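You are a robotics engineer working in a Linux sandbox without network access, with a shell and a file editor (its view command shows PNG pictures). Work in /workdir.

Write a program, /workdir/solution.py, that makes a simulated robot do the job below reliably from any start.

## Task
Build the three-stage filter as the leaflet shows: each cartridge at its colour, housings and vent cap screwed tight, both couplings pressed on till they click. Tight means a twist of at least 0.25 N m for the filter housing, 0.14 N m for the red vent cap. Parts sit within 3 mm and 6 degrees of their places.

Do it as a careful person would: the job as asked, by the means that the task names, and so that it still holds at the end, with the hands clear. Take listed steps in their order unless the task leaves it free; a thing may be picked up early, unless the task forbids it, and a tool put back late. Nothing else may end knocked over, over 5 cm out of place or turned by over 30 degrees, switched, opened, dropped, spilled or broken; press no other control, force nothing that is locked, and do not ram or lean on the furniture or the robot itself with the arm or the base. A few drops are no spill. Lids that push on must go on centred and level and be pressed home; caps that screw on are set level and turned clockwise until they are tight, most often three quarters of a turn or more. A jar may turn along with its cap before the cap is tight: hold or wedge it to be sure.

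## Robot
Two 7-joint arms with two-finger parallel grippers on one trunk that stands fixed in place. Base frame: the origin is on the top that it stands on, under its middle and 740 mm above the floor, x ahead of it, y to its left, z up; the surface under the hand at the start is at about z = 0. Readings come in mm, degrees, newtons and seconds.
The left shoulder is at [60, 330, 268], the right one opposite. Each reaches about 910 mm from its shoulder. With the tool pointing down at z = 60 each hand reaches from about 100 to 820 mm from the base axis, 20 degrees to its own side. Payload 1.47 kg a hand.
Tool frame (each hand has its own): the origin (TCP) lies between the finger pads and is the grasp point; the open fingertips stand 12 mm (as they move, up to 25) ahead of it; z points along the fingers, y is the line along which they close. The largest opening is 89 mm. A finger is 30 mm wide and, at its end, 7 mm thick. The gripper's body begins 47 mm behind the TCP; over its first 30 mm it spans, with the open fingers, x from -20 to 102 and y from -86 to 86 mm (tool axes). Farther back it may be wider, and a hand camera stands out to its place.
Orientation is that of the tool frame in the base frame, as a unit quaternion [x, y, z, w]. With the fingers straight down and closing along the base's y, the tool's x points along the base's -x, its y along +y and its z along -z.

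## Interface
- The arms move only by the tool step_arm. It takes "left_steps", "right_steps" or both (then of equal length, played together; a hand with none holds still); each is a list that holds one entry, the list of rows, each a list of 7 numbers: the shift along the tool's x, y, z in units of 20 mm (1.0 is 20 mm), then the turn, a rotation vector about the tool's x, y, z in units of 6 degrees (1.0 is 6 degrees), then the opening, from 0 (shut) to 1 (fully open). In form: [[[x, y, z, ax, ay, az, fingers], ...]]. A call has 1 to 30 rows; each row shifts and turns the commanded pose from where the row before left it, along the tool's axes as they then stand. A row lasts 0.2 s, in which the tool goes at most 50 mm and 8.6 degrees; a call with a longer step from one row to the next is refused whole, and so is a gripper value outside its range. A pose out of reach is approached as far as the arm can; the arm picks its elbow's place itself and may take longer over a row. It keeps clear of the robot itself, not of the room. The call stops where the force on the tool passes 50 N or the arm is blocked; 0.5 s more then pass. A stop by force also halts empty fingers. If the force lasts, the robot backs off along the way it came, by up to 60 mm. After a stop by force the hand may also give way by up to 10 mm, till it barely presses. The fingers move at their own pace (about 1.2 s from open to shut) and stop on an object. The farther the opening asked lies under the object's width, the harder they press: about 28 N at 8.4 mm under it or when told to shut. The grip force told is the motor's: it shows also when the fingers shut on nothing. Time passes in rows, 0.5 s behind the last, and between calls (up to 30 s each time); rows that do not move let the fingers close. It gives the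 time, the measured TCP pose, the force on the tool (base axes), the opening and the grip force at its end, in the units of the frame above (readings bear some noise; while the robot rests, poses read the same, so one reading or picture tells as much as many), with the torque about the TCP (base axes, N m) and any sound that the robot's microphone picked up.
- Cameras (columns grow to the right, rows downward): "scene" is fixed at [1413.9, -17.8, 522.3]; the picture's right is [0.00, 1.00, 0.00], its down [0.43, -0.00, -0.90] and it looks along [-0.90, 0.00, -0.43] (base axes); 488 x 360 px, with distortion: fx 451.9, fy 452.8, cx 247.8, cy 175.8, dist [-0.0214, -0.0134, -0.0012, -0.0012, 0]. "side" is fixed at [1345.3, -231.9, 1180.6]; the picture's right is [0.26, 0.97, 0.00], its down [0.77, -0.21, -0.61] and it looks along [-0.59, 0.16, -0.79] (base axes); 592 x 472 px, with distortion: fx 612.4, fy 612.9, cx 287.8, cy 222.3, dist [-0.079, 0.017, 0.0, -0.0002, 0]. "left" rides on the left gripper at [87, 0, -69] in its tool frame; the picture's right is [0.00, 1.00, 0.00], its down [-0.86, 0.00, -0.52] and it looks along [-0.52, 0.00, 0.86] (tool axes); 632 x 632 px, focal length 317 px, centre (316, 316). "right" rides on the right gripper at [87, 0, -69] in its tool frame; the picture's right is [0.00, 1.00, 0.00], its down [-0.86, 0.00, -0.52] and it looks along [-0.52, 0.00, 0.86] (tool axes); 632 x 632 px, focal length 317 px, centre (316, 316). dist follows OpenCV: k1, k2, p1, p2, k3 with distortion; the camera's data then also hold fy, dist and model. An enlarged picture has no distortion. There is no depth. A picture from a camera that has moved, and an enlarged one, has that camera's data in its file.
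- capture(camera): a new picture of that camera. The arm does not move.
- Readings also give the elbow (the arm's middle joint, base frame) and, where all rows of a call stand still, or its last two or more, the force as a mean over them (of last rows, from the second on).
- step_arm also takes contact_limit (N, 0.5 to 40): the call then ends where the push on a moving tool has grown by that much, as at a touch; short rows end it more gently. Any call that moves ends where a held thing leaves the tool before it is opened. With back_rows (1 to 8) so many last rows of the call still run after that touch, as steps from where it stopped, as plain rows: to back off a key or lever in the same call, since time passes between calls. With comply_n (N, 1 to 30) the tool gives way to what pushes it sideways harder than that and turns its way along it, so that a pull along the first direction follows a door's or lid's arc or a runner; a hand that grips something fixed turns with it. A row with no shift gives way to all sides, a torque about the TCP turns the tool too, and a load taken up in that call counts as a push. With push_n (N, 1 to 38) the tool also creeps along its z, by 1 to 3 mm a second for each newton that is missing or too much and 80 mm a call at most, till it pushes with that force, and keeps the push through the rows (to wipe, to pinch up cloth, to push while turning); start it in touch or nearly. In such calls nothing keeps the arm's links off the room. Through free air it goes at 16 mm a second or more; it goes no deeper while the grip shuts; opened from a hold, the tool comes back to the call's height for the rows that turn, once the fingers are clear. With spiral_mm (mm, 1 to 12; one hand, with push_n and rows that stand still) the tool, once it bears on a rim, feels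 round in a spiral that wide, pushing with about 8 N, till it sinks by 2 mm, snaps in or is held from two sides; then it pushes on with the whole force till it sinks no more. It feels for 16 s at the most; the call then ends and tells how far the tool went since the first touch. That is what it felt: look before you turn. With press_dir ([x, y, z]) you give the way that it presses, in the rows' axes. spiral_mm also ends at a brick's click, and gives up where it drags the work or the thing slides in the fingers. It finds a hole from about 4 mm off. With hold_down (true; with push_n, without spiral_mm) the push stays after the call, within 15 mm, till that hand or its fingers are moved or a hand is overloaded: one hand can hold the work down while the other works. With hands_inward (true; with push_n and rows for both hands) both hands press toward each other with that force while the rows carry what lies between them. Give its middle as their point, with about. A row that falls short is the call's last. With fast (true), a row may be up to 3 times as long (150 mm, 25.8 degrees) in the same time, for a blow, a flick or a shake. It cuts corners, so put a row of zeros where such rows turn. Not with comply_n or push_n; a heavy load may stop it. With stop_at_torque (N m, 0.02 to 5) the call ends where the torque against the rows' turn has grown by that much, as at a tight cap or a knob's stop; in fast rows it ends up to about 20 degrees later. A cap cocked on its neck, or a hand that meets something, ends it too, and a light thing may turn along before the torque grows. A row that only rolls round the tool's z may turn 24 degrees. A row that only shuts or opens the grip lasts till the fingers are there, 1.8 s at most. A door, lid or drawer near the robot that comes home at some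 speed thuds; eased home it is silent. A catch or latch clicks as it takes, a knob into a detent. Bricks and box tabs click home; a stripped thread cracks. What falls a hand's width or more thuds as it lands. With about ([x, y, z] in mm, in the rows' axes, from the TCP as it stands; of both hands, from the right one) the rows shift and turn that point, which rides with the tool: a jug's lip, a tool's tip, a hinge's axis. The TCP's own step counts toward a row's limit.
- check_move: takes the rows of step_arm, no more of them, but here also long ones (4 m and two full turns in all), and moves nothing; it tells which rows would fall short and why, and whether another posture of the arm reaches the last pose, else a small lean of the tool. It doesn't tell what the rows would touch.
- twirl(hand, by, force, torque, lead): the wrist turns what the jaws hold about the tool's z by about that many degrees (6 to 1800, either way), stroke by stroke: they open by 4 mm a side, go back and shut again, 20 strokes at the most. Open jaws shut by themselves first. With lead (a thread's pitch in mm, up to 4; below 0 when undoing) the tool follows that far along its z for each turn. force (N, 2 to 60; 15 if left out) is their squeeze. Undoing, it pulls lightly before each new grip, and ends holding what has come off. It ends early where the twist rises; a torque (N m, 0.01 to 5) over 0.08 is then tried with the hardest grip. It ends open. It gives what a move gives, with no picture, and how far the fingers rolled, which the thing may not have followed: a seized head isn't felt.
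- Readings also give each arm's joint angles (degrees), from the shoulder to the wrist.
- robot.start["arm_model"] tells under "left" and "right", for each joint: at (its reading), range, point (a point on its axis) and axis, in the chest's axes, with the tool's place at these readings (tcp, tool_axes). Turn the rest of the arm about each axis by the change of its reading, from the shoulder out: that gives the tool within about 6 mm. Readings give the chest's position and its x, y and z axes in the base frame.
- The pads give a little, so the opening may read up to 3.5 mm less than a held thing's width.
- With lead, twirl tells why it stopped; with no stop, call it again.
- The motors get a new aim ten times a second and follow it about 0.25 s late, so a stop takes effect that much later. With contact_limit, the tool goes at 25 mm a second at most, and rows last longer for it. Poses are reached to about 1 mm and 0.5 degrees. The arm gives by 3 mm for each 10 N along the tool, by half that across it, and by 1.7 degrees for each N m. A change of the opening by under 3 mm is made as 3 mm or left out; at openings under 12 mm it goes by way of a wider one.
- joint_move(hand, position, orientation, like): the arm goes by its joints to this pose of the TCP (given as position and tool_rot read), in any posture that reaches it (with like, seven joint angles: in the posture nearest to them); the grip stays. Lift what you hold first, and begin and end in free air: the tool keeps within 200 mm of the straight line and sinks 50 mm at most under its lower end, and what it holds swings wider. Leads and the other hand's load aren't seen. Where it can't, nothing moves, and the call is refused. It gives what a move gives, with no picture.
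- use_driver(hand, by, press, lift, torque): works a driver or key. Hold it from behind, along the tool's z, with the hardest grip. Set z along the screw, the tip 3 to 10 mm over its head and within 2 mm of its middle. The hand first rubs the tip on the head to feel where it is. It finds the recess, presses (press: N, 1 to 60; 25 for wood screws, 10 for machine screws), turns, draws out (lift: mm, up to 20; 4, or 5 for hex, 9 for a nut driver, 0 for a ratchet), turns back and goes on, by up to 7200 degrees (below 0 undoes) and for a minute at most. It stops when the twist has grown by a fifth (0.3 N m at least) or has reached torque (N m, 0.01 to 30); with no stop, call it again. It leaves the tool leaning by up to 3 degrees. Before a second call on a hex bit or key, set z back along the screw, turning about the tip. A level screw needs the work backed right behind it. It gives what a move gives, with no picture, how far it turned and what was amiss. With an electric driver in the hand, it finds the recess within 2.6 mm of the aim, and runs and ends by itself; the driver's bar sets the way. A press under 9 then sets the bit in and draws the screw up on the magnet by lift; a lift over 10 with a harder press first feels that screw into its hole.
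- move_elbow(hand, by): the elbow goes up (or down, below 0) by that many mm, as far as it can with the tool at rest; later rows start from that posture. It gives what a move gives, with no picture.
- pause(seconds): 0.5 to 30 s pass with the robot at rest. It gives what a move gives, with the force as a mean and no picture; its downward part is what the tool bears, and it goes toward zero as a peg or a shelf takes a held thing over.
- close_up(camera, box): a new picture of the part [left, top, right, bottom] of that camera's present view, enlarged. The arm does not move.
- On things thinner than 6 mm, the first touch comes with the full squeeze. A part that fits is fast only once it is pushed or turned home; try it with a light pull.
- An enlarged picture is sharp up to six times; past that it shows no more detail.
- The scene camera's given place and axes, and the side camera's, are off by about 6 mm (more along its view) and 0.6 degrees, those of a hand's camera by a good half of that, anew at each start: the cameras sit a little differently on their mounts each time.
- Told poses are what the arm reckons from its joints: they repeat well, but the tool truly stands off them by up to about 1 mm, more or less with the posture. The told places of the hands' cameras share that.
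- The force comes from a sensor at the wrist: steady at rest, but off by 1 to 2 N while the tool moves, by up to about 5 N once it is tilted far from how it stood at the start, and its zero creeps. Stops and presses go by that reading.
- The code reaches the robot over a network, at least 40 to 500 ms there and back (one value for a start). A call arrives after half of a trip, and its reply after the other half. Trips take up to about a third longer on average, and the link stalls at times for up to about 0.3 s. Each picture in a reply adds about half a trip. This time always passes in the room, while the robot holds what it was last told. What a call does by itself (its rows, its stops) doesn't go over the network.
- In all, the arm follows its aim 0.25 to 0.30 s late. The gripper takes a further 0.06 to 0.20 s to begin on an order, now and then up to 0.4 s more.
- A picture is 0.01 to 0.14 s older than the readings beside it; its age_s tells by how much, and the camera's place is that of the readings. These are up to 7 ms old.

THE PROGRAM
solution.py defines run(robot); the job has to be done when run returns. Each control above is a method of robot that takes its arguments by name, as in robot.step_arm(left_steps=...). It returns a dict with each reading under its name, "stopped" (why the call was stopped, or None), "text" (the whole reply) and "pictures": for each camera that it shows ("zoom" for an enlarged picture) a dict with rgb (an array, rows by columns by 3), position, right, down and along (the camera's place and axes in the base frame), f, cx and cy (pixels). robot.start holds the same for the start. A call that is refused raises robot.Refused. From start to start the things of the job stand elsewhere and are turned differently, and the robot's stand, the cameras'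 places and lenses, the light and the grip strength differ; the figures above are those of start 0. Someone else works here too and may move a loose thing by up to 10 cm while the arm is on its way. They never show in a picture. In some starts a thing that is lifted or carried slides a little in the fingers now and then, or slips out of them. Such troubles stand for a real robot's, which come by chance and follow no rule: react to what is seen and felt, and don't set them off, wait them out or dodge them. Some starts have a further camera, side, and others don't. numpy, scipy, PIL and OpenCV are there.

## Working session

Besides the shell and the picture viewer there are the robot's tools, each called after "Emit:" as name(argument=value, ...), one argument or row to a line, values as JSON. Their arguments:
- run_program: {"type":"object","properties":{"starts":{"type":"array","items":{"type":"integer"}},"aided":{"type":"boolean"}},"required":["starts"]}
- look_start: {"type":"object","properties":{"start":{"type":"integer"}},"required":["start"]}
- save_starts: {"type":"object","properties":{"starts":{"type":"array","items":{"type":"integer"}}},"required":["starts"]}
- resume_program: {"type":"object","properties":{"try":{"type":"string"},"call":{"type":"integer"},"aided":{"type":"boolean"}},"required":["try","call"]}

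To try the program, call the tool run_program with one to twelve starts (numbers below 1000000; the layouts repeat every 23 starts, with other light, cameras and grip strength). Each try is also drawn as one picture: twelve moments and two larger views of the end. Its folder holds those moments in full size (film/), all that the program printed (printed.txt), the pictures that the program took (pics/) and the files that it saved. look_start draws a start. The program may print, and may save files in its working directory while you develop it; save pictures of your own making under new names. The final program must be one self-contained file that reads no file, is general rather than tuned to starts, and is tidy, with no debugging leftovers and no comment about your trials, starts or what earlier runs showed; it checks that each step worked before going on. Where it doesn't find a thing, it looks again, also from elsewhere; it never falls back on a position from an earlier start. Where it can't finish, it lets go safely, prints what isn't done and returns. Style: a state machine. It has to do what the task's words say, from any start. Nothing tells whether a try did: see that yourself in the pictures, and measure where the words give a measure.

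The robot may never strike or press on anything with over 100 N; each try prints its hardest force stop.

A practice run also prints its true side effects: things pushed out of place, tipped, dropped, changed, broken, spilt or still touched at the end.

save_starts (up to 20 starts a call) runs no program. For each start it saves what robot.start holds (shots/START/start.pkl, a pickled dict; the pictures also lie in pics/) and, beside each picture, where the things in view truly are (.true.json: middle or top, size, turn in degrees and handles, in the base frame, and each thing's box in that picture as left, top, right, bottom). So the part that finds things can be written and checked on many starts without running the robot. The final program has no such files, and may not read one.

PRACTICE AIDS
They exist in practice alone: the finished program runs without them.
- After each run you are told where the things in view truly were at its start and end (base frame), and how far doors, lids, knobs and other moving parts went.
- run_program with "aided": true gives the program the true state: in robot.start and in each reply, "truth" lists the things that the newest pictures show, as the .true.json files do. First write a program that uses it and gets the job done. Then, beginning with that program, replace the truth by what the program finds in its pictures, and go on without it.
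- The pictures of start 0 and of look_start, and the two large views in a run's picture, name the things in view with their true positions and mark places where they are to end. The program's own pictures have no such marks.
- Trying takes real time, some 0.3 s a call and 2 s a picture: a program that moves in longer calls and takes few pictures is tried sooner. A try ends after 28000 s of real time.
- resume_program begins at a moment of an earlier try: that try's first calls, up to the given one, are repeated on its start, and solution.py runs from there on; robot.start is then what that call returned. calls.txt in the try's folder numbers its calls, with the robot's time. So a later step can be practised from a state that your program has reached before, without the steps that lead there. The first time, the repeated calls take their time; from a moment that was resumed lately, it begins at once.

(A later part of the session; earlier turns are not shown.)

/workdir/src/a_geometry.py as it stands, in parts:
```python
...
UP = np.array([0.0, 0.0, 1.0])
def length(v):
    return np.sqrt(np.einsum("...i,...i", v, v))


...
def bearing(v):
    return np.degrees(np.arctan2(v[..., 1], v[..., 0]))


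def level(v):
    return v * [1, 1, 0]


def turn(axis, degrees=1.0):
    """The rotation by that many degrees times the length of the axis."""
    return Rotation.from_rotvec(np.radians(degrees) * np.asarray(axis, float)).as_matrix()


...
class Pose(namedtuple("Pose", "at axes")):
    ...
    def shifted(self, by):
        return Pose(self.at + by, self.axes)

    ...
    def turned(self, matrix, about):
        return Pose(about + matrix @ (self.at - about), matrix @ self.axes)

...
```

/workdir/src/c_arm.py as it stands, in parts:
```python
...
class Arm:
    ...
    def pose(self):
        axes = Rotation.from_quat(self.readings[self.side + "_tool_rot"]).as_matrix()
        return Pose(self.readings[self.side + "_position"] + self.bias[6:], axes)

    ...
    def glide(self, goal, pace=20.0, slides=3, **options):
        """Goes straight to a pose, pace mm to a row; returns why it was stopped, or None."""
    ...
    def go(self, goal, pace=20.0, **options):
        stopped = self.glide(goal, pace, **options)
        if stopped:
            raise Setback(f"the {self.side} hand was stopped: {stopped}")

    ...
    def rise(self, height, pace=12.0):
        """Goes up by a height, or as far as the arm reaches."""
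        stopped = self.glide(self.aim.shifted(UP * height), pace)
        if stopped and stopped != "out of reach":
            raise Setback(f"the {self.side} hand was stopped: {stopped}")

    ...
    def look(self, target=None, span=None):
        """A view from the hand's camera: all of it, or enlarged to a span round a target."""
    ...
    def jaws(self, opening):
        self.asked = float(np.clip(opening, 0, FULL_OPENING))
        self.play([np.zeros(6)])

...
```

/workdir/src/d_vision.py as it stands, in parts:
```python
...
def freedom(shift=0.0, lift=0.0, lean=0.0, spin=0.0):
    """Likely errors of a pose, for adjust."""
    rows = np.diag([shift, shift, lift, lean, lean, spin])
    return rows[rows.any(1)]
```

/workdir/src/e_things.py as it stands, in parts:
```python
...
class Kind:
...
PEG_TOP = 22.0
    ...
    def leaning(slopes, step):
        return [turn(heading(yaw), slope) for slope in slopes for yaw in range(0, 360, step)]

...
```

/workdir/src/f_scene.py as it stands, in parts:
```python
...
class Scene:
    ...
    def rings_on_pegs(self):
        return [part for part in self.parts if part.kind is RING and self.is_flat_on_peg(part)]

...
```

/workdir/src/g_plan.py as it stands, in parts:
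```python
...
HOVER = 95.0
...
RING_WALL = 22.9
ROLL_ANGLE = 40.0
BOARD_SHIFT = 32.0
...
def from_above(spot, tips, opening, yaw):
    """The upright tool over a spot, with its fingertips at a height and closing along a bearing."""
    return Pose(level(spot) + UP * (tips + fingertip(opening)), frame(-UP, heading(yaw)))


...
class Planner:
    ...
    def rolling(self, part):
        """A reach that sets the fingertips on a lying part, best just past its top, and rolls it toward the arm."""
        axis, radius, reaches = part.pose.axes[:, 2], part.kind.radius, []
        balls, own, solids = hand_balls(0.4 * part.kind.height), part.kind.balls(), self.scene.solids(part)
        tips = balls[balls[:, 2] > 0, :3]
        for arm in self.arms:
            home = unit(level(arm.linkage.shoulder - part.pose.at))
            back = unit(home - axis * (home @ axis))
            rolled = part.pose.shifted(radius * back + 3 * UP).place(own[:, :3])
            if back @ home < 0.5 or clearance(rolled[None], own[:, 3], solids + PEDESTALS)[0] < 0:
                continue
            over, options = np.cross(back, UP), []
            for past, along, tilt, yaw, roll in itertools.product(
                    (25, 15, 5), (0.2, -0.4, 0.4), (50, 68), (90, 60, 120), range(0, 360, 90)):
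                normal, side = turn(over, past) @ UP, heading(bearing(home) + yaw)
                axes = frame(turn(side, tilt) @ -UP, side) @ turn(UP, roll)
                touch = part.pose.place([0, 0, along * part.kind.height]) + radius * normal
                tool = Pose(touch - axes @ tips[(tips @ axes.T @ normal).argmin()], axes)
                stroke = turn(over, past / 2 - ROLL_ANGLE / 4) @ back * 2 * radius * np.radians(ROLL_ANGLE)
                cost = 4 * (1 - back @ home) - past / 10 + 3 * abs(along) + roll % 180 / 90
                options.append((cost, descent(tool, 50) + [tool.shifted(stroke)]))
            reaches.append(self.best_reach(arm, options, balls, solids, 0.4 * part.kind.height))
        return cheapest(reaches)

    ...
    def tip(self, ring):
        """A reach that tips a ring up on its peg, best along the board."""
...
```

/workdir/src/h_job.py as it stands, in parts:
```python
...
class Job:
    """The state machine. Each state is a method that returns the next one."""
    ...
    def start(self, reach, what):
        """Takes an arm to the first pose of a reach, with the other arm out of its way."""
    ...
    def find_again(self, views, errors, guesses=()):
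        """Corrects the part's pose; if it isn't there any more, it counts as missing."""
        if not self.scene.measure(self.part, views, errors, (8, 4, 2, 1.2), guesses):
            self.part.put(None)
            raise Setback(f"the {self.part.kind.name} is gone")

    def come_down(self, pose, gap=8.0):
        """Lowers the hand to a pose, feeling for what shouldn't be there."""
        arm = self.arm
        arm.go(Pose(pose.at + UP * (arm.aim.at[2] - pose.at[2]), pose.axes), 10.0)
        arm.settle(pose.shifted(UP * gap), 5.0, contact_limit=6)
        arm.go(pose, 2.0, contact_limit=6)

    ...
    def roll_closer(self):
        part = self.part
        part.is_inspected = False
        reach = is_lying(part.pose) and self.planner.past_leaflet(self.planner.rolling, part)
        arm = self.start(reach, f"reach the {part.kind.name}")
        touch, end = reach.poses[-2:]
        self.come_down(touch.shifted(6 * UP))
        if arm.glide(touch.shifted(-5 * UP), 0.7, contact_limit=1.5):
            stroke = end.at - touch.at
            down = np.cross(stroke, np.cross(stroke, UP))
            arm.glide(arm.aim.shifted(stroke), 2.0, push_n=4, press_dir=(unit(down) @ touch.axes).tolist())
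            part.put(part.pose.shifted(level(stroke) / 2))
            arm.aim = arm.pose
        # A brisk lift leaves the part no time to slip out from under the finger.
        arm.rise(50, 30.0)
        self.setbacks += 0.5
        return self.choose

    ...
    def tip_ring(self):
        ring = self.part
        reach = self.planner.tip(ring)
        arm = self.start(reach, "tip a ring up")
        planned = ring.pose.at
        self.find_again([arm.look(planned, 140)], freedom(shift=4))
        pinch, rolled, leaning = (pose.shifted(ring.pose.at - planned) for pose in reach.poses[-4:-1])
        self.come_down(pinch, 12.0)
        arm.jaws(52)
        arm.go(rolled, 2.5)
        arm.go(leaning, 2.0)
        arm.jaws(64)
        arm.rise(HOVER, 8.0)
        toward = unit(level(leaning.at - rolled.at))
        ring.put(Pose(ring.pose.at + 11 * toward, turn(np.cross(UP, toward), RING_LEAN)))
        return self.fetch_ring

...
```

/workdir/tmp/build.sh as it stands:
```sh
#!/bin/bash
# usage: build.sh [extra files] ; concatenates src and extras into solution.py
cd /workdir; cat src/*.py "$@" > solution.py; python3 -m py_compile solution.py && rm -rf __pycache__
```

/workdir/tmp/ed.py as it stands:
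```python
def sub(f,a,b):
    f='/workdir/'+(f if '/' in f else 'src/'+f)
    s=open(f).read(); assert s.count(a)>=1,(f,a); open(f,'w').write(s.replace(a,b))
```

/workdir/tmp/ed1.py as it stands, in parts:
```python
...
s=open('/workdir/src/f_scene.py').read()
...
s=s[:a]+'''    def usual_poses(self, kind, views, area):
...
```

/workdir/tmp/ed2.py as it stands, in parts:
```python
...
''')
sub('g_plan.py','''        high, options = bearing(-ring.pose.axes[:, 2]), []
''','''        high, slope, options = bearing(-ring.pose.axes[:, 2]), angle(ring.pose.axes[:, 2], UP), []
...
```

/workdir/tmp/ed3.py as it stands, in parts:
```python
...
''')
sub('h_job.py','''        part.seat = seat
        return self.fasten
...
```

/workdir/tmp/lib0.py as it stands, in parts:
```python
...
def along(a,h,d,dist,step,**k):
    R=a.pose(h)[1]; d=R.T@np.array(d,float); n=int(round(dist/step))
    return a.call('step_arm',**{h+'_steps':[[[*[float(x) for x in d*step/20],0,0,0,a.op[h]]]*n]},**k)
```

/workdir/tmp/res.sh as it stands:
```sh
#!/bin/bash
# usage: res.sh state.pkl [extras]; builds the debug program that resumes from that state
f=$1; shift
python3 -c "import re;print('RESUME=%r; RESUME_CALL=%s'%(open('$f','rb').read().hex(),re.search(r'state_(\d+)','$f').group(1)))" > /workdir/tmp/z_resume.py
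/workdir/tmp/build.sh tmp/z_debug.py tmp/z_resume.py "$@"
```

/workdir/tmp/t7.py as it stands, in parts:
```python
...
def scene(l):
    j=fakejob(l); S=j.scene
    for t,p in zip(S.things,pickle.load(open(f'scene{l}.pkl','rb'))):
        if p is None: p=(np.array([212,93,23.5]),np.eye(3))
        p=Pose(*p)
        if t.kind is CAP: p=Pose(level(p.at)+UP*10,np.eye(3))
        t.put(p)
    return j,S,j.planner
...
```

View /workdir/tmp/o.png

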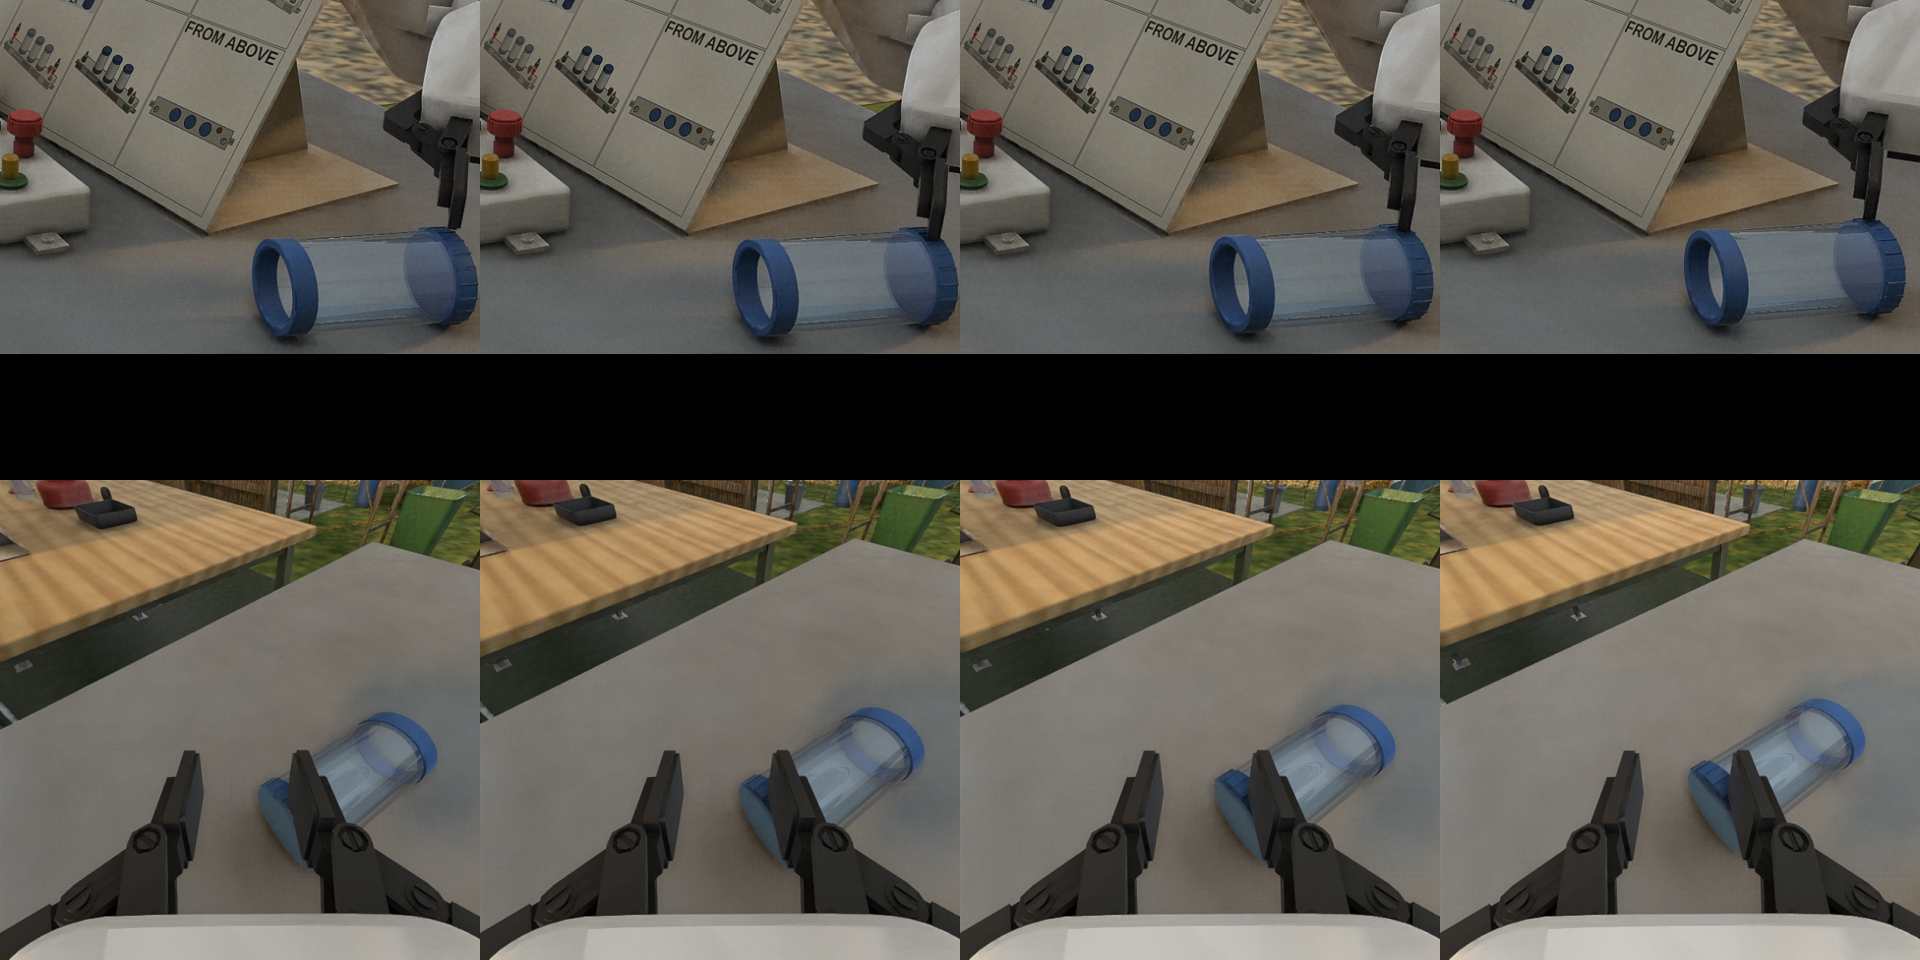

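```bash
cd /workdir && python3 - <<'EOF'
import sys; sys.path.insert(0,'/workdir/tmp')
from ed import sub
sub('g_plan.py','ROLL_ANGLE = 40.0','ROLL_END = -10.0')
sub('g_plan.py','''stroke = turn(over, past / 2 - ROLL_ANGLE / 4) @ back * 2 * radius * np.radians(ROLL_ANGLE)''',
'''stroke = turn(over, (past + ROLL_END) / 4) @ back * 2 * radius * np.radians(past - ROLL_END)''')
sub('g_plan.py','''"""A reach that sets the fingertips on a lying part, best just past its top, and rolls it toward the arm."""''',
'''"""A reach that sets a fingertip on a lying part, past its top, and rolls it toward the arm."""''')
sub('h_job.py','''        self.setbacks += 0.5
        return self.choose''','''        self.setbacks += 0.4
        return self.choose''')
EOF
tmp/res.sh runs/070_start118/state_564.pkl
```

```text
(no output)
```

Emit:
resume_program(
  try="070_start118",
  call=564,
  aided=true,
)

```text
start 118: the program ran to its end; ended at 2032 s after 377 calls; force stops 0; side effects: none; picture: runs/073_start118/film.png
truly, at the start (base frame, mm): red seal ring middle [455.0, -114.0, 21.0], turned -4.0 degrees; white sediment cartridge middle [213.0, -120.0, 42.0], turned 8.0 degrees; red seal ring middle [540.0, -119.0, 21.0], turned -4.0 degrees; black carbon cartridge middle [343.0, -222.0, 42.0], turned -57.0 degrees; red seal ring middle [624.0, -124.0, 21.0], turned -4.0 degrees; orange ceramic cartridge middle [179.0, -246.0, 42.0], turned -153.0 degrees; filter housing middle [888.0, 122.0, 29.0], turned 88.0 degrees; filter housing middle [855.0, -180.0, 29.0], turned 21.0 degrees; filter housing middle [813.0, -45.0, 29.0], turned -111.0 degrees; blue hose coupling middle [280.0, -83.0, 13.0], turned -75.0 degrees; green hose coupling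 middle [120.0, -59.0, 13.0], turned -12.0 degrees; red vent cap middle [700.0, -214.0, 10.0], turned -36.0 degrees; seal board middle [540.0, -119.0, 11.0], turned -4.0 degrees; filter leaflet middle [539.0, 170.0, 133.0], turned 7.0 degrees
truly, at the end (base frame, mm): red seal ring middle [590.0, -10.0, 37.0], turned -47.0 degrees; white sediment cartridge middle [409.0, -10.0, 93.0], turned 8.0 degrees; red seal ring middle [500.0, -10.0, 37.0], turned -46.0 degrees; black carbon cartridge middle [499.0, -10.0, 93.0], turned -57.0 degrees; red seal ring middle [410.0, -9.0, 37.0], turned -52.0 degrees; orange ceramic cartridge middle [590.0, -10.0, 93.0], turned 134.0 degrees; filter housing middle [590.0, -10.0, 96.0], turned 12.0 degrees; filter housing middle [500.0, -10.0, 96.0], turned -41.0 degrees; filter housing middle [410.0, -10.0, 96.0], turned -80.0 degrees; blue hose coupling middle [300.0, -22.0, 63.0], turned -150.0 degrees; green hose coupling middle [700.0, -22.0, 63.0], turned -100.0 degrees; red vent cap middle [657.0, 10.0, 56.0], turned 45.0 degrees
fetch: the left hand was stopped: stopped in row 4 (left hand): the force on the tool changed by as much as was asked; the commanded pose now lies on the row's line, as far along as the tool got
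```

```bash
cd /workdir && grep -v "joint_move\|^choose\|uneven" runs/073_start118/log.txt | cut -c1-140 | grep -v "step_arm.*o [0-9.]*  $" | head -70
```

```text
roll_closer call 566 t=1304 cpu=8 wall=10 housing
    #578 step_arm left [913.1 196.9  78. ] F [ 0.5 -2.2 -0.8] o 45.1 stopped in row 14 (left hand): the force on the tool changed by as much
inspect call 580 t=1342 cpu=11 wall=40 housing
  001_inspect housing ok=True sc=0.60 at [872.4 125.1  28.5] tilt 90.0 moved [-0.1  0.1  0. ] 0.0 err [ 0.4  0.1 -0.5] ttilt 90
roll_closer call 596 t=1365 cpu=20 wall=67 housing
    #605 step_arm left [897.9 195.4  82.1] F [ 0.2 -1.6 -0.4] o 45.1 stopped in row 14 (left hand): the force on the tool changed by as much
inspect call 607 t=1395 cpu=22 wall=90 housing
  002_inspect housing ok=True sc=0.59 at [852.7 128.6  28.5] tilt 90.0 moved [-0.   0.1  0. ] 0.1 err [-0.3 -0.4 -0.5] ttilt 90
roll_closer call 620 t=1414 cpu=32 wall=117 housing
inspect call 629 t=1440 cpu=33 wall=135 housing
  003_inspect housing ok=True sc=0.59 at [825.7 134.   28.5] tilt 90.0 moved [-0.  0.  0.] 0.0 err [-0.3  0.  -0.5] ttilt 90
  plan housing left slant 45 stop None 1s
fetch call 639 t=1453 cpu=35 wall=148 housing
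  004_fetch housing ok=True sc=0.55 at [825.1 132.   28.5] tilt 90.0 moved [-0.5 -2.2  0. ] 0.2 err [-0.9 -2.  -0.5] ttilt 90
    #652 step_arm left [823.2 171.4  50.9] F [ 1.3 -3.5  1.5] o 65.6 stopped in row 4 (left hand): the force on the tool changed by as much 
SETBACK the left hand was stopped: stopped in row 4 (left hand): the force on the tool changed by as much as was asked; the commanded pose n
recover call 652 t=1477 cpu=36 wall=164 housing
inspect call 654 t=1483 cpu=36 wall=168 housing
  005_inspect housing ok=True sc=0.61 at [839.2 131.4  28.5] tilt 90.0 moved [-0.  0.  0.] 0.0 err [ 0.2 -0.6  0.5] ttilt 90
roll_closer call 668 t=1505 cpu=47 wall=194 housing
    #676 step_arm right [836.   54.8  79. ] F [0.  0.9 0.7] o 46.0 stopped in row 13 (right hand): the force on the tool changed by as much 
inspect call 678 t=1536 cpu=47 wall=212 housing
  006_inspect housing ok=True sc=0.60 at [823.3 135.1  28.5] tilt 90.0 moved [-0.   0.1  0. ] 0.1 err [ 0.3  0.1 -0.5] ttilt 90
  plan housing left slant 45 stop None 1s
fetch call 689 t=1551 cpu=50 wall=225 housing
  007_fetch housing ok=True sc=0.55 at [822.4 132.9  28.5] tilt 90.0 moved [-0.6 -2.3  0. ] 0.2 err [-0.6 -2.1 -0.5] ttilt 90
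set_on_seat call 704 t=1582 cpu=51 wall=244 housing
  008_set_on_seat housing sc=0.75>0.75 at [590.5 -10.7 232.1] tilt 0.1 moved [0. 0. 0.] 0.0 err [ 0.5  1.3 -1.9] ttilt 0
    #716 step_arm left [584.2   8.5 141.7] F [ 1.5 -0.2 -1.1] o 54.8 stopped in row 28 (left hand): the force on the tool changed by as much
screw_tight call 722 t=1622 cpu=52 wall=278 housing
    #731 twirl right [589.6 -10.1 160.2] F [0.5 0.5 0.1] o 70.4  ['fingers rolled: 360.0', 'strokes: 4'] j7 3.0 
    #732 twirl right [590.  -10.1 158.3] F [0.2 0.6 0.1] o 70.4  ['fingers rolled: 360.0', 'strokes: 4'] j7 4.4 
    #733 twirl right [590.  -10.1 155.2] F [0.3 0.4 0.2] o 70.4  ['fingers rolled: 360.0', 'strokes: 4'] j7 5.1 
    #734 twirl right [590.3 -10.  155.5] F [0.3 0.5 0.1] o 69.5 the twist at the wrist rose to the torque asked for ['fingers rolled: 1.0', 
check call 736 t=1743 cpu=53 wall=360 housing
  009_check housing ok=True sc=0.52 at [589.3 -10.   96.8] tilt 0.4 moved [-0.2  0.6  0.8] 0.4 err [-0.7 -0.   0.8] ttilt 0
inspect call 740 t=1749 cpu=54 wall=364 blue coupling
  010_inspect blue coupling ok=True sc=0.49 at [279.3 -83.   12.5] tilt 90.0 moved [0.1 0.  0. ] 0.4 err [-0.7 -0.  -0.5] ttilt 90
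inspect call 752 t=1770 cpu=55 wall=378 green coupling
  011_inspect green coupling ok=True sc=0.58 at [119.2 -59.   12.5] tilt 90.0 moved [-0. -0.  0.] 0.2 err [-0.8  0.  -0.5] ttilt 90
  plan blue coupling left slant 50 stop None 2s
fetch call 759 t=1782 cpu=59 wall=388 blue coupling
  012_fetch blue coupling ok=True sc=0.44 at [279.7 -81.6  12.5] tilt 90.0 moved [0.4 1.5 0. ] 1.6 err [-0.3  1.4 -0.5] ttilt 90
set_on_seat call 773 t=1810 cpu=59 wall=403 blue coupling
  013_set_on_seat blue coupling sc=0.02>0.02 at [300.9 -21.3 119.5] tilt 0.1 moved [0. 0. 0.] 0.0 err [ 1.9 -0.3 -0.5] ttilt 0
    #783 step_arm left [282.8 -30.9  82.2] F [-0.3  1.2 -0.3] o 24.9 stopped in row 17 (left hand): the force on the tool changed by as much
press_coupling call 797 t=1843 cpu=59 wall=429 blue coupling
    #831 step_arm right [300.9 -21.2  88.4] F [-0.1  0.9 18.7] o 20.5  heard: snap 
  plan green coupling right slant 50 stop None 1s
fetch call 841 t=1902 cpu=61 wall=469 green coupling
  014_fetch green coupling ok=True sc=0.50 at [118.8 -58.8  12.5] tilt 90.0 moved [-0.4  0.1  0. ] 0.6 err [-1.2  0.2 -0.5] ttilt 90
set_on_seat call 851 t=1920 cpu=61 wall=480 green coupling
  015_set_on_seat green coupling sc=0.16>0.16 at [697.7 -23.2 119.3] tilt 0.1 moved [0. 0. 0.] 0.0 err [-1.3  0.8  0.3] ttilt 1
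    #861 step_arm right [695.2 -39.6  73.7] F [ 0.3  1.6 -0.2] o 24.9 stopped in row 17 (right hand): the force on the tool changed by as mu
press_coupling call 880 t=1959 cpu=62 wall=512 green coupling
    #926 step_arm right [700.  -21.9  87.7] F [-0.6 -0.2 20.9] o 20.9  heard: snap 
    #937 step_arm right [698.8 -21.5 164.5] F [ 0.4  0.7 -0.1] o 37.6  OUT
withdraw call 937 t=2025 cpu=63 wall=558 green coupling
finish call 941 t=2031 cpu=63 wall=561 green coupling
END 941
```

```bash
cd /workdir && cut -c1-150 runs/070_start111/printed.txt; grep -n -B14 "SETBACK" runs/070_start111/log.txt | grep -v joint_move | cut -c1-170 | head -70
```

```text
fetch_ring: the ring doesn't lean on its peg
fetch_ring: the fingers didn't get the seal ring
inspect: the seal ring is gone
fetch: the right hand was stopped: stopped in row 14 (right hand): the force on the tool changed by as much as was asked; the commanded pose now lies 
104-    #128 step_arm right [ 368.1 -306.6  131.9] F [-0.1  0.4  0.3] o 65.7  
105-  005_tip_ring seal ring ok=True sc=0.87 at [ 366.9 -305.8   21.3] tilt 0.0 moved [-0.7  0.1  0. ] 0.0 err [-1.1  0.2  0.3] ttilt 0
106-    #132 step_arm right [ 366.7 -305.9  131.9] F [0.  0.5 0.2] o 65.7  
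107-    #133 step_arm right [ 367.6 -305.3   48.3] F [-0.1  0.1 -0.5] o 65.7  
108-    #134 step_arm right [ 367.1 -305.4   36.2] F [-0.5  0.   0.1] o 65.7  
109-    #135 step_arm right [ 367.2 -305.4   36.5] F [-0.3 -0.1  0.3] o 58.5  
110-    #136 step_arm right [ 369.8 -309.2   41. ] F [0.8 0.9 3. ] o 58.5  
111-    #137 step_arm right [ 377.1 -314.7   39.7] F [-1.8  3.1 10. ] o 58.5  
112-    #138 step_arm right [ 376.5 -315.1   40.6] F [0.  0.2 0.2] o 64.5  
113-    #139 step_arm right [ 377.6 -315.8  132.2] F [0.4 0.3 0. ] o 64.5  
114-fetch_ring call 139 t=361 cpu=32 wall=324 seal ring
116-    #141 step_arm right [ 358.6 -298.8  146.2] F [ 0.2  0.1 -0.1] o 24.3  
117-  006_fetch_ring seal ring ok=True sc=0.87 at [ 372.3 -311.8   21.4] tilt 0.5 moved [-2.5  1.6  0.1] 17.8 err [-0.7  0.2  0.4] ttilt 0
118:SETBACK the ring doesn't lean on its peg
--
130-    #155 step_arm right [ 372.1 -311.3   36.5] F [-0.4  0.3  0.6] o 58.5  
131-    #156 step_arm right [ 376.  -314.9   41.7] F [-1.2  0.3  3.2] o 57.3  
132-    #157 step_arm right [ 384.2 -321.    40.5] F [-2.6  2.3 10.4] o 58.5  
133-    #158 step_arm right [ 384.  -321.2   40.5] F [-0.3  0.2  0. ] o 64.5  
134-    #159 step_arm right [ 382.9 -321.2  132.2] F [-0.1  0.2 -0.1] o 64.5  
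135-fetch_ring call 159 t=395 cpu=33 wall=351 seal ring
137-    #161 step_arm right [ 364.6 -304.2  146.7] F [ 0.   0.4 -0.1] o 24.3  
138-  008_fetch_ring seal ring ok=True sc=0.86 at [ 380.1 -317.7   21.4] tilt 0.7 moved [-0.1  1.6  0. ] 17.3 err [-0.9  0.3  0.4] ttilt 0
139-    #165 step_arm right [ 363.  -301.2  146.4] F [-0.1  0.3  0.1] o 24.3  
140-    #166 step_arm right [ 362.8 -301.3   65. ] F [0.1 0.2 0.1] o 24.3  
141-    #167 step_arm right [ 363.  -301.4   50.4] F [-0.4 -0.2 -0.3] o 24.3  
142-    #168 step_arm right [ 363.  -301.3   46.7] F [-0.2  0.3  0.4] o 24.3 stopped in row 19 (right hand): the force on the tool changed by as much as was asked; the co
143-    #169 step_arm right [ 363.  -301.4   46.9] F [-0.4  0.3  1. ] o 0.0  
144:SETBACK the fingers didn't get the seal ring
145-recover call 169 t=414 cpu=33 wall=364 seal ring
146-    #170 step_arm right [ 363.2 -301.3   47.7] F [-0.9  0.7  2.5] o 9.6  
147-    #171 step_arm right [ 362.9 -301.2  141.6] F [ 0.   0.4 -0.8] o 9.9  
148-choose call 171 t=420 cpu=33 wall=371 
149-inspect call 171 t=420 cpu=33 wall=371 seal ring
152-    #174 step_arm right [ 380.2 -441.5  129.8] F [-0.6  0.3  0.2] o 88.8  
157:SETBACK the seal ring is gone
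--
513-  043_inspect housing ok=True sc=0.58 at [ 671.5 -436.7   28.5] tilt 90.0 moved [ 0.1 -0.   0. ] 0.2 err [-0.5 -0.7 -0.5] ttilt 90
517-  uneven 0.015 at 64 deg
518-choose call 565 t=1183 cpu=83 wall=1002 
519-  plan housing right slant 60 stop None 0s
520-fetch call 565 t=1183 cpu=83 wall=1002 housing
523-    #568 step_arm right [ 541.1 -537.8  129.8] F [-0.7  0.4 -0.2] o 73.2  
524-  044_fetch housing ok=True sc=0.54 at [ 550.5 -524.3   28.5] tilt 90.0 moved [ 1.9 -0.4  0. ] 0.5 err [ 0.5 -0.3 -0.5] ttilt 90
525-    #572 step_arm right [ 541.9 -537.5  129.8] F [-0.9  0.8 -0.2] o 73.2  
526-    #573 step_arm right [ 543.9 -537.2   75.5] F [-0.2  1.5  2. ] o 73.5 stopped in row 14 (right hand): the force on the tool changed by as much as was asked; the co
527:SETBACK the right hand was stopped: stopped in row 14 (right hand): the force on the tool changed by as much as was asked; the commanded pose now lies on the row's li
```

```bash
cd /workdir && grep -v joint_move runs/070_start111/log.txt | sed -n '/^inspect call 171/,/^inspect call.*cartridge/p' | grep -v "^choose" | cut -c1-125 | grep -v "set_ring\|check" | awk '/^tip_ring|^fetch_ring|^inspect|^survey|SETBACK|_ring|_inspect/{print; n=(/^tip_ring/)?9:0; next} n>0{n--; if(n<5)print}' | head -60; for d in runs/066_* runs/070_* runs/059_*; do awk -v d=$(basename $d) '/_tip_ring seal/{n=0;on=1;s="";next} on&&/step_arm/{n++; if(n>=5&&n<=6){match($0,/F \[[^]]*\] o [0-9.]*/); s=s" "substr($0,RSTART,RLENGTH)}} on&&/_fetch_ring seal/{match($0,/tilt [0-9.]*/); print d,s,substr($0,RSTART,RLENGTH); on=0}' $d/log.txt; done
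```

```text
inspect call 171 t=420 cpu=33 wall=371 seal ring
SETBACK the seal ring is gone
survey call 184 t=445 cpu=34 wall=388 seal ring
tip_ring call 210 t=478 cpu=50 wall=428 seal ring
  009_tip_ring seal ring ok=True sc=0.87 at [ 260.  -201.6   21.3] tilt 0.0 moved [ 0.1 -1.   0. ] 0.0 err [-0.   0.4  0.3] t
fetch_ring call 227 t=526 cpu=51 wall=462 seal ring
  010_fetch_ring seal ring ok=True sc=0.87 at [ 252.  -195.1   21.2] tilt 17.9 moved [ 0.  -1.1 -0.1] 0.3 err [-0.  -0.1  2.2
tip_ring call 257 t=585 cpu=52 wall=512 seal ring
  014_tip_ring seal ring ok=True sc=0.87 at [ 322.1 -260.7   21.3] tilt 0.0 moved [ 0.1 -1.8  0. ] 0.0 err [-0.9  0.3  0.3] t
fetch_ring call 271 t=611 cpu=52 wall=532 seal ring
  015_fetch_ring seal ring ok=True sc=0.87 at [ 312.6 -251.    21.3] tilt 17.7 moved [-1.4  2.2 -0. ] 0.5 err [-0.4  1.   2.3
press_ring call 306 t=676 cpu=54 wall=588 seal ring
tip_ring call 320 t=703 cpu=55 wall=606 seal ring
  021_tip_ring seal ring ok=True sc=0.87 at [ 384.6 -320.7   21.3] tilt 0.0 moved [ 0.7 -1.7  0. ] 0.0 err [0.6 0.3 0.3] ttil
fetch_ring call 334 t=729 cpu=55 wall=626 seal ring
  022_fetch_ring seal ring ok=True sc=0.87 at [ 375.1 -313.4   21.2] tilt 18.0 moved [-1.5 -0.2 -0.1] 3.5 err [-0.9 -0.4  2.2
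inspect call 364 t=785 cpu=56 wall=675 white cartridge
066_start100  F [-0.1  0.  -0.3] o 56.8 F [-0.3  0.1 -0.3] o 58.0 tilt 17.6
066_start100  F [ 0.1 -0.9  1.7] o 54.7 F [-0.2  0.1  0.7] o 58.4 tilt 17.4
066_start100  F [-0.6  1.6  3. ] o 56.8 F [-0.4  0.4  1.1] o 58.4 tilt 17.6
066_start103  F [ 0.7  1.  -0.1] o 55.6 F [0.3 0.6 0. ] o 58.4 tilt 17.6
066_start103  F [1.4 1.1 1.4] o 56.4 F [ 0.3  0.7 -0.2] o 57.6 tilt 18.0
066_start103  F [0.4 0.2 1.2] o 58.4 F [ 0.4  0.3 -0.2] o 58.4 tilt 17.9
066_start107  F [-0.1  0.7  0.3] o 57.6 F [-0.8  1.3  2.3] o 57.9 tilt 17.3
066_start107  F [0.  0.7 0.2] o 57.9 F [-0.1  1.3  0. ] o 58.4 tilt 17.2
066_start107  F [ 0.4  1.1 -0.4] o 56.3 F [0.  0.7 0.2] o 57.6 tilt 17.2
066_start108  F [ 0.2 -0.1  0.2] o 56.8 F [-0.7  0.2  1.8] o 58.4 tilt 17.4
066_start108  F [ 0.1 -0.3  0.3] o 55.4 F [ 0.4 -1.2  2.3] o 58.4 tilt 17.5
066_start108  F [0.  0.1 0.4] o 58.4 F [0.  0.1 0.6] o 58.4 tilt 17.6
066_start95  F [-0.1  0.   0.2] o 57.9 F [0.2 0.1 0.4] o 58.2 tilt 17.4
066_start95  F [-0.3  0.2  0.1] o 56.3 F [-0.3  0.   0.3] o 57.6 tilt 17.8
066_start95  F [ 0.4 -0.2  0.1] o 57.9 F [0.7 0.  0.6] o 58.2 tilt 18.2
066_start96  F [ 0.1 -0.3  0.7] o 56.7 F [0.3 0.3 0.4] o 58.5 tilt 18.0
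066_start96  F [0.4 0.  0.8] o 56.7 F [-0.1  0.1 -0.2] o 58.5 tilt 17.8
066_start96  F [-0.2  0.2 -0.4] o 56.4 F [-1.6 -0.1  3. ] o 58.5 tilt 17.9
070_start109  F [ 0.3  0.2 -0.1] o 54.3 F [ 0.1 -0.1 -0.6] o 57.4 tilt 17.6
070_start109  F [-0.3  0.4  0. ] o 58.1 F [-0.5 -0.7  1.3] o 58.5 tilt 18.2
070_start109  F [0.  0.6 0.1] o 58.5 F [-0.4  0.2 -0.2] o 58.5 tilt 17.3
070_start111  F [0.8 0.9 3. ] o 58.5 F [-1.8  3.1 10. ] o 58.5 tilt 0.5
070_start111  F [-1.2  0.3  3.2] o 57.3 F [-2.6  2.3 10.4] o 58.5 tilt 0.7
070_start111  F [-2.7  1.   2.4] o 57.3 F [-1.  -0.7 -0.7] o 58.5 tilt 17.9
070_start111  F [-0.3  0.4 -0.3] o 58.5 F [-0.4  0.1 -0.3] o 58.5 tilt 17.7
070_start111  F [-0.1  1.  -0.1] o 57.3 F [-0.4  0.3 -0.2] o 58.5 tilt 18.0
070_start117  F [0.  0.4 0.6] o 58.4 F [0.  0.3 0.3] o 56.5 tilt 17.6
070_start117  F [-0.2  0.6  0.1] o 58.0 F [-0.9  0.6  1.4] o 58.4 tilt 17.7
070_start117  F [-0.5  0.5  0.4] o 55.6 F [-0.9  0.2  1. ] o 58.4 tilt 17.7
070_start118  F [-0.3 -0.2  0.7] o 56.1 F [-0.1 -0.1  0. ] o 58.3 tilt 17.7
070_start118  F [0.2 0.2 0.2] o 58.3 F [ 0.   0.  -0.1] o 57.2 tilt 17.3
070_start118  F [0.1 0.2 0. ] o 58.1 F [ 0.1  0.2 -0.2] o 58.3 tilt 17.5
070_start130  F [0.7 0.1 0.5] o 58.5 F [0.4 0.1 0.1] o 58.5 tilt 17.7
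070_start130  F [1.  0.5 0.5] o 58.1 F [0.7 0.5 0.9] o 58.5 tilt 18.0
070_start130  F [1.2 0.3 0.3] o 53.8 F [1.  0.3 0.3] o 58.5 tilt 17.4
070_start141  F [ 0.6 -0.3  0.8] o 56.4 F [0.2 0.4 1.4] o 58.3 tilt 17.5
070_start141  F [ 0.4 -0.9  2.8] o 55.5 F [ 0.  -0.6  2.2] o 58.3 tilt 17.6
070_start141  F [1.  0.5 2.9] o 57.4 F [ 0.5 -0.2  1.3] o 58.3 tilt 15.2
059_start72  F [0.1 0.5 1. ] o 56.3 F [-0.5  0.1  0.4] o 58.4 tilt 17.7
059_start72  F [-0.3  0.1  0.4] o 55.6 F [0.8 0.1 2.2] o 58.4 tilt 18.1
059_start72  F [-0.5 -0.3  0.5] o 58.4 F [-0.2 -0.1  0.3] o 58.4 tilt 17.6
059_start77  F [ 0.5 -0.8  0.1] o 56.4 F [-0.4 -0.8  2.6] o 58.4 tilt 18.1
059_start77  F [ 0.2 -0.4  1.2] o 56.4 F [-0.4  0.   1.4] o 58.4 tilt 17.6
059_start77  F [-0.4 -1.2  0.7] o 56.4 F [ 0.2 -1.4  0.9] o 58.4 tilt 17.6
059_start80  F [0.7 0.5 0.3] o 55.6 F [0.8 0.5 0.2] o 58.0 tilt 17.6
059_start80  F [0.1 0.7 0.1] o 55.6 F [-0.1  0.5  0.3] o 58.3 tilt 18.0
059_start80  F [0.  0.2 0.9] o 58.3 F [0.1 0.7 0.3] o 58.0 tilt 17.6
059_start84  F [-0.5  0.2 -0.1] o 56.1 F [-0.8  0.6  1.8] o 58.1 tilt 17.3
059_start84  F [-0.5 -0.1 -0.2] o 56.4 F [-0.5 -0.2  0.2] o 58.5 tilt 17.5
059_start84  F [ 0.1 -0.1  0.2] o 55.8 F [-0.2 -0.1 -0.1] o 58.1 tilt 16.4
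059_start88  F [ 0.6  0.  -1. ] o 58.3 F [ 0.4  0.4 -0.6] o 58.3 tilt 17.7
059_start88  F [-0.1 -1.2  1.7] o 57.1 F [-0.4 -0.5 -0.3] o 58.0 tilt 17.7
059_start88  F [-0.4 -0.4 -0.4] o 58.3 F [-0.2 -0.3  0. ] o 58.3 tilt 18.1
059_start94  F [-0.4 -0.2  0.2] o 57.0 F [-0.1 -1.   1.6] o 58.2 tilt 17.1
059_start94  F [0.  0.  1.3] o 56.3 F [-0.2 -0.3  0.5] o 58.2 tilt 17.9
059_start94  F [0.  0.2 0.3] o 56.0 F [0.8 0.  2.3] o 58.2 tilt 17.5
```

```bash
cd /workdir && ls runs/070_start111/state_1??.pkl | head -3; python3 - <<'EOF'
import sys; sys.path.insert(0,'/workdir/tmp')
from ed import sub
sub('h_job.py','''        self.come_down(pinch, 12.0)
        arm.jaws(52)
        arm.go(rolled, 2.5)
        arm.go(leaning, 2.0)
''','''        self.come_down(pinch, 12.0)
        zero = arm.force
        arm.jaws(52)
        arm.go(rolled, 2.5)
        # If the ring bore hard on its peg, it would drag the board along.
        relief = UP * np.clip(0.5 * (arm.force - zero)[2], 0, 2.5)
        arm.go(rolled.shifted(relief))
        arm.go(leaning.shifted(relief), 2.0)
''')
EOF
cat > tmp/z_exp.py <<'EOF'

_set_ring=Job.set_ring
def set_ring(s):
    r=_set_ring(s)
    return r if sum(1 for p in s.scene.parts if p.seat)<4 else None
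Job.set_ring=set_ring
EOF
grep -n "^tip_ring" runs/070_start111/log.txt | head -1
```

```text
runs/070_start111/state_124.pkl
runs/070_start111/state_146.pkl
runs/070_start111/state_171.pkl
100:tip_ring call 124 t=331 cpu=31 wall=299 seal ring
```

```bash
cd /workdir && tmp/res.sh runs/070_start111/state_124.pkl tmp/z_exp.py
```

```text
(no output)
```

Emit:
resume_program(
  try="070_start111",
  call=124,
  aided=true,
)

```text
start 111: the program ran to its end; ended at 663 s after 184 calls; force stops 0; side effects: none; picture: runs/074_start111/film.png
truly, at the start (base frame, mm): red seal ring middle [245.0, -189.0, 21.0], turned -44.0 degrees; white sediment cartridge middle [106.0, 162.0, 42.0], turned 151.0 degrees; red seal ring middle [306.0, -248.0, 21.0], turned -44.0 degrees; black carbon cartridge middle [101.0, -187.0, 42.0], turned -87.0 degrees; red seal ring middle [368.0, -306.0, 21.0], turned -44.0 degrees; orange ceramic cartridge middle [141.0, -17.0, 42.0], turned 119.0 degrees; filter housing middle [672.0, -436.0, 29.0], turned 89.0 degrees; filter housing middle [550.0, -524.0, 29.0], turned -110.0 degrees; filter housing middle [406.0, -494.0, 29.0], turned -107.0 degrees; blue hose coupling middle [158.0, 104.0, 13.0], turned 102.0 degrees; green hose coupling middle [243.0, 56.0, 13.0], turned 143.0 degrees; red vent cap middle [359.0, -422.0, 10.0], turned 120.0 degrees; filter leaflet middle [565.0, 31.0, 133.0], turned -46.0 degrees; seal board middle [306.0, -248.0, 11.0], turned -44.0 degrees
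truly, at the end (base frame, mm): red seal ring middle [252.0, -196.0, 20.0], turned -44.0 degrees; white sediment cartridge middle [106.0, 162.0, 42.0], turned 151.0 degrees; red seal ring middle [311.0, -252.0, 21.0], turned -43.0 degrees; black carbon cartridge middle [101.0, -187.0, 42.0], turned -87.0 degrees; red seal ring middle [282.0, -85.0, 37.0], turned -27.0 degrees; orange ceramic cartridge middle [141.0, -17.0, 42.0], turned 119.0 degrees; filter housing middle [672.0, -436.0, 29.0], turned 89.0 degrees; filter housing middle [550.0, -524.0, 29.0], turned -110.0 degrees; filter housing middle [406.0, -494.0, 29.0], turned -107.0 degrees; blue hose coupling middle [158.0, 104.0, 13.0], turned 102.0 degrees; green hose coupling middle [243.0, 56.0, 13.0], turned 143.0 degrees; red vent cap middle [472.0, -245.0, 56.0], turned 112.0 degrees
fetch_ring: the ring doesn't lean on its peg
fetch_ring: the fingers didn't get the seal ring
fetch_ring: no arm can take the ring
fetch_ring: no arm can take the ring
fetch_ring: no arm can take the ring
fetch_ring: no arm can take the ring
fetch_ring: no arm can take the ring
fetch_ring: no arm can take the ring
fetch_ring: no arm can take the ring
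not done: the seal ring at (0.0, 0.0) on the manifold
not done: the seal ring at (90.0, 0.0) on the manifold
not done: the white cartridge at (-90.0, 0.0) on the manifold
not done: the black cartridge at (0.0, 0.0) on the manifold
not done: the orange cartridge at (90.0, 0.0) on the manifold
not done: the housing at (-90.0, 0.0) on the manifold
not done: the housing at (0.0, 0.0) on the manifold
not done: the housing at (90.0, 0.0) on the manifold
not done: the blue coupling at (-200.0, -12.0) on the manifold
not done: the green coupling at (200.0, -12.0) on the manifold
```

```bash
cd /workdir && grep -A13 "_tip_ring seal" runs/074_start111/log.txt | grep -v joint_move | cut -c1-130
```

```text
  001_tip_ring seal ring ok=True sc=0.87 at [ 367.  -305.7   21.3] tilt 0.0 moved [-0.6  0.2  0. ] 0.0 err [-1.   0.3  0.3] ttilt 
    #133 step_arm right [ 367.7 -305.4  131.9] F [-0.3  0.1  0.2] o 65.7  
    #134 step_arm right [ 366.9 -305.    48.5] F [-0.3 -0.1 -0.1] o 65.7  
    #135 step_arm right [ 366.7 -305.1   36.4] F [0.  0.3 0. ] o 65.7  
    #136 step_arm right [ 367.  -305.    36.8] F [-0.6  0.2  0.3] o 58.5  
    #137 step_arm right [ 370.5 -308.4   41.9] F [0.6 0.9 1.6] o 56.4  
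    #138 step_arm right [ 370.3 -308.8   41.9] F [0.  0.6 0.3] o 56.1  
    #139 step_arm right [ 377.7 -315.1   38.1] F [-0.2  0.3  0.2] o 58.5  
    #140 step_arm right [ 377.7 -315.1   38.1] F [-0.4  0.2  0.4] o 63.6  
    #141 step_arm right [ 377.8 -316.1  133.4] F [-0.2  0.   0.2] o 63.6  
fetch_ring call 141 t=360 cpu=2 wall=228 seal ring
    #143 step_arm right [ 359.2 -298.1  146.7] F [-0.4  0.2  0.1] o 24.3  
  002_fetch_ring seal ring ok=True sc=0.87 at [ 374.  -311.4   21.2] tilt 17.8 moved [-0.9  1.9 -0.1] 0.2 err [0.  1.6 2.2] ttilt 
--
  008_tip_ring seal ring ok=True sc=0.87 at [ 244.8 -188.5   21.3] tilt 0.0 moved [ 0.  -1.3  0. ] 0.0 err [-0.2  0.5  0.3] ttilt 
    #198 step_arm left [ 245.  -188.3  132. ] F [-0.9 -0.2 -0.4] o 66.0  
    #199 step_arm left [ 245.4 -188.6   49.2] F [-1.1 -0.4 -0.5] o 66.0  
    #200 step_arm left [ 245.2 -188.4   37.4] F [-0.9 -0.2 -0.6] o 66.0  
    #201 step_arm left [ 245.1 -188.5   37.7] F [-0.9 -0.2 -0.4] o 58.5  
    #202 step_arm left [ 241.5 -185.5   42.5] F [-1.  -0.5 -0.6] o 54.0 stopped in row 6 (left hand): the held thing left the tool
    #204 step_arm left [ 241.6 -185.6   42.6] F [-1.2 -0.4 -0.8] o 50.4  
    #205 step_arm left [ 241.6 -185.6   42.6] F [-1.2 -0.3 -0.7] o 50.4  
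    #206 step_arm left [ 233.9 -178.6   38.2] F [-0.8 -0.5 -0.3] o 50.4  
    #207 step_arm left [ 233.7 -178.7   38.2] F [-0.9 -0.5 -0.6] o 63.6  
    #208 step_arm left [ 234.5 -178.7  133.9] F [-1.  -0.5 -0.7] o 63.6  
fetch_ring call 208 t=486 cpu=6 wall=315 seal ring
--
  010_tip_ring seal ring ok=True sc=0.87 at [ 248.3 -191.9   21.2] tilt 2.4 moved [ 0.2 -0.3  0. ] 0.0 err [0.3 0.1 1.2] ttilt 3
    #223 step_arm left [ 248.8 -191.8  132. ] F [-0.8 -0.4 -0.3] o 65.7  
    #224 step_arm left [ 248.8 -191.9   49.5] F [-0.9 -0.3 -0.5] o 65.7  
    #225 step_arm left [ 248.8 -191.9   37.3] F [-1.  -0.3 -0.3] o 65.7  
    #226 step_arm left [ 248.8 -191.8   37.3] F [-1.1 -0.3 -0.1] o 58.5  
    #227 step_arm left [ 246.5 -190.2   41.8] F [-1.1 -0.5 -0.6] o 53.7 stopped in row 5 (left hand): the held thing left the tool
    #229 step_arm left [ 244.6 -188.6   42.3] F [-0.9 -0.5 -0.6] o 50.4  
    #230 step_arm left [ 244.7 -188.7   42.3] F [-1.1 -0.4 -0.5] o 50.4  
    #231 step_arm left [ 237.8 -182.2   38.5] F [-1.  -0.6 -0.3] o 50.4  
    #232 step_arm left [ 237.8 -182.2   38.5] F [-1.  -0.4 -0.6] o 63.6  
    #233 step_arm left [ 237.7 -182.   132.8] F [-1.2 -0.4 -0.7] o 63.6  
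fetch_ring call 233 t=528 cpu=8 wall=342 seal ring
    #235 step_arm left [ 256.6 -199.1  146.4] F [-1.4 -0.2 -0.7] o 23.7  
```

```bash
cd /workdir && cat > tmp/z_tip.py <<'EOF'

def tipping(centre, toward, side):
    pinch = from_above(centre + 0.6 * toward, TIPS, 58, bearing(side * toward))
    pivot = level(pinch.at) + 25 * toward + (PEG_TOP - 4) * UP
    rolled = pinch.turned(turn(np.cross(UP, toward), 13), pivot).shifted(LIFT * UP)
    leaning = rolled.shifted(10 * toward + DROP * UP)
    return [pinch, rolled, leaning, leaning.shifted(HOVER * UP)]
def choose(self):
    for ring,dz in zip(self.scene.rings_on_pegs(),DZ):
        self.part=ring; DBG['state']='tip'
        reach = self.planner.tip(ring)
        arm = self.start(reach, "tip a ring up")
        planned = ring.pose.at
        self.find_again([arm.look(planned, 140)], freedom(shift=4))
        pinch, rolled, leaning = (pose.shifted(ring.pose.at - planned+dz*UP) for pose in reach.poses[-4:-1])
        self.come_down(pinch, 12.0)
        zero=arm.force; R=[]
        arm.jaws(PINCH); R.append((arm.opening,round((arm.force-zero)[2],1)))
        arm.glide(rolled, 2.5); R.append((arm.opening,round((arm.force-zero)[2],1)))
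        arm.glide(leaning, 2.0); R.append((arm.opening,round((arm.force-zero)[2],1)))
        arm.jaws(64); arm.rise(HOVER, 8.0); arm.look()
        T=min((x for x in DBG['truth'] if 'ring' in x['name']),key=lambda x:length(ring.pose.at-x['centre']))
        B=[x['centre'] for x in DBG['truth'] if 'board' in x['name']]
        print(arm.side,'dz',dz,np.array(R).ravel(),'tilt',T['tilt'],'shift',np.array(T['centre'])-ring.pose.at,B)
    return None
Job.choose=choose
EOF
echo "TIPS,LIFT,DROP,PINCH,DZ=13,0.8,-2.5,52,(1.5,0,-1.5)" > tmp/z_par.py; tmp/res.sh runs/070_start111/state_124.pkl tmp/z_tip.py tmp/z_par.py
```

```text
(no output)
```

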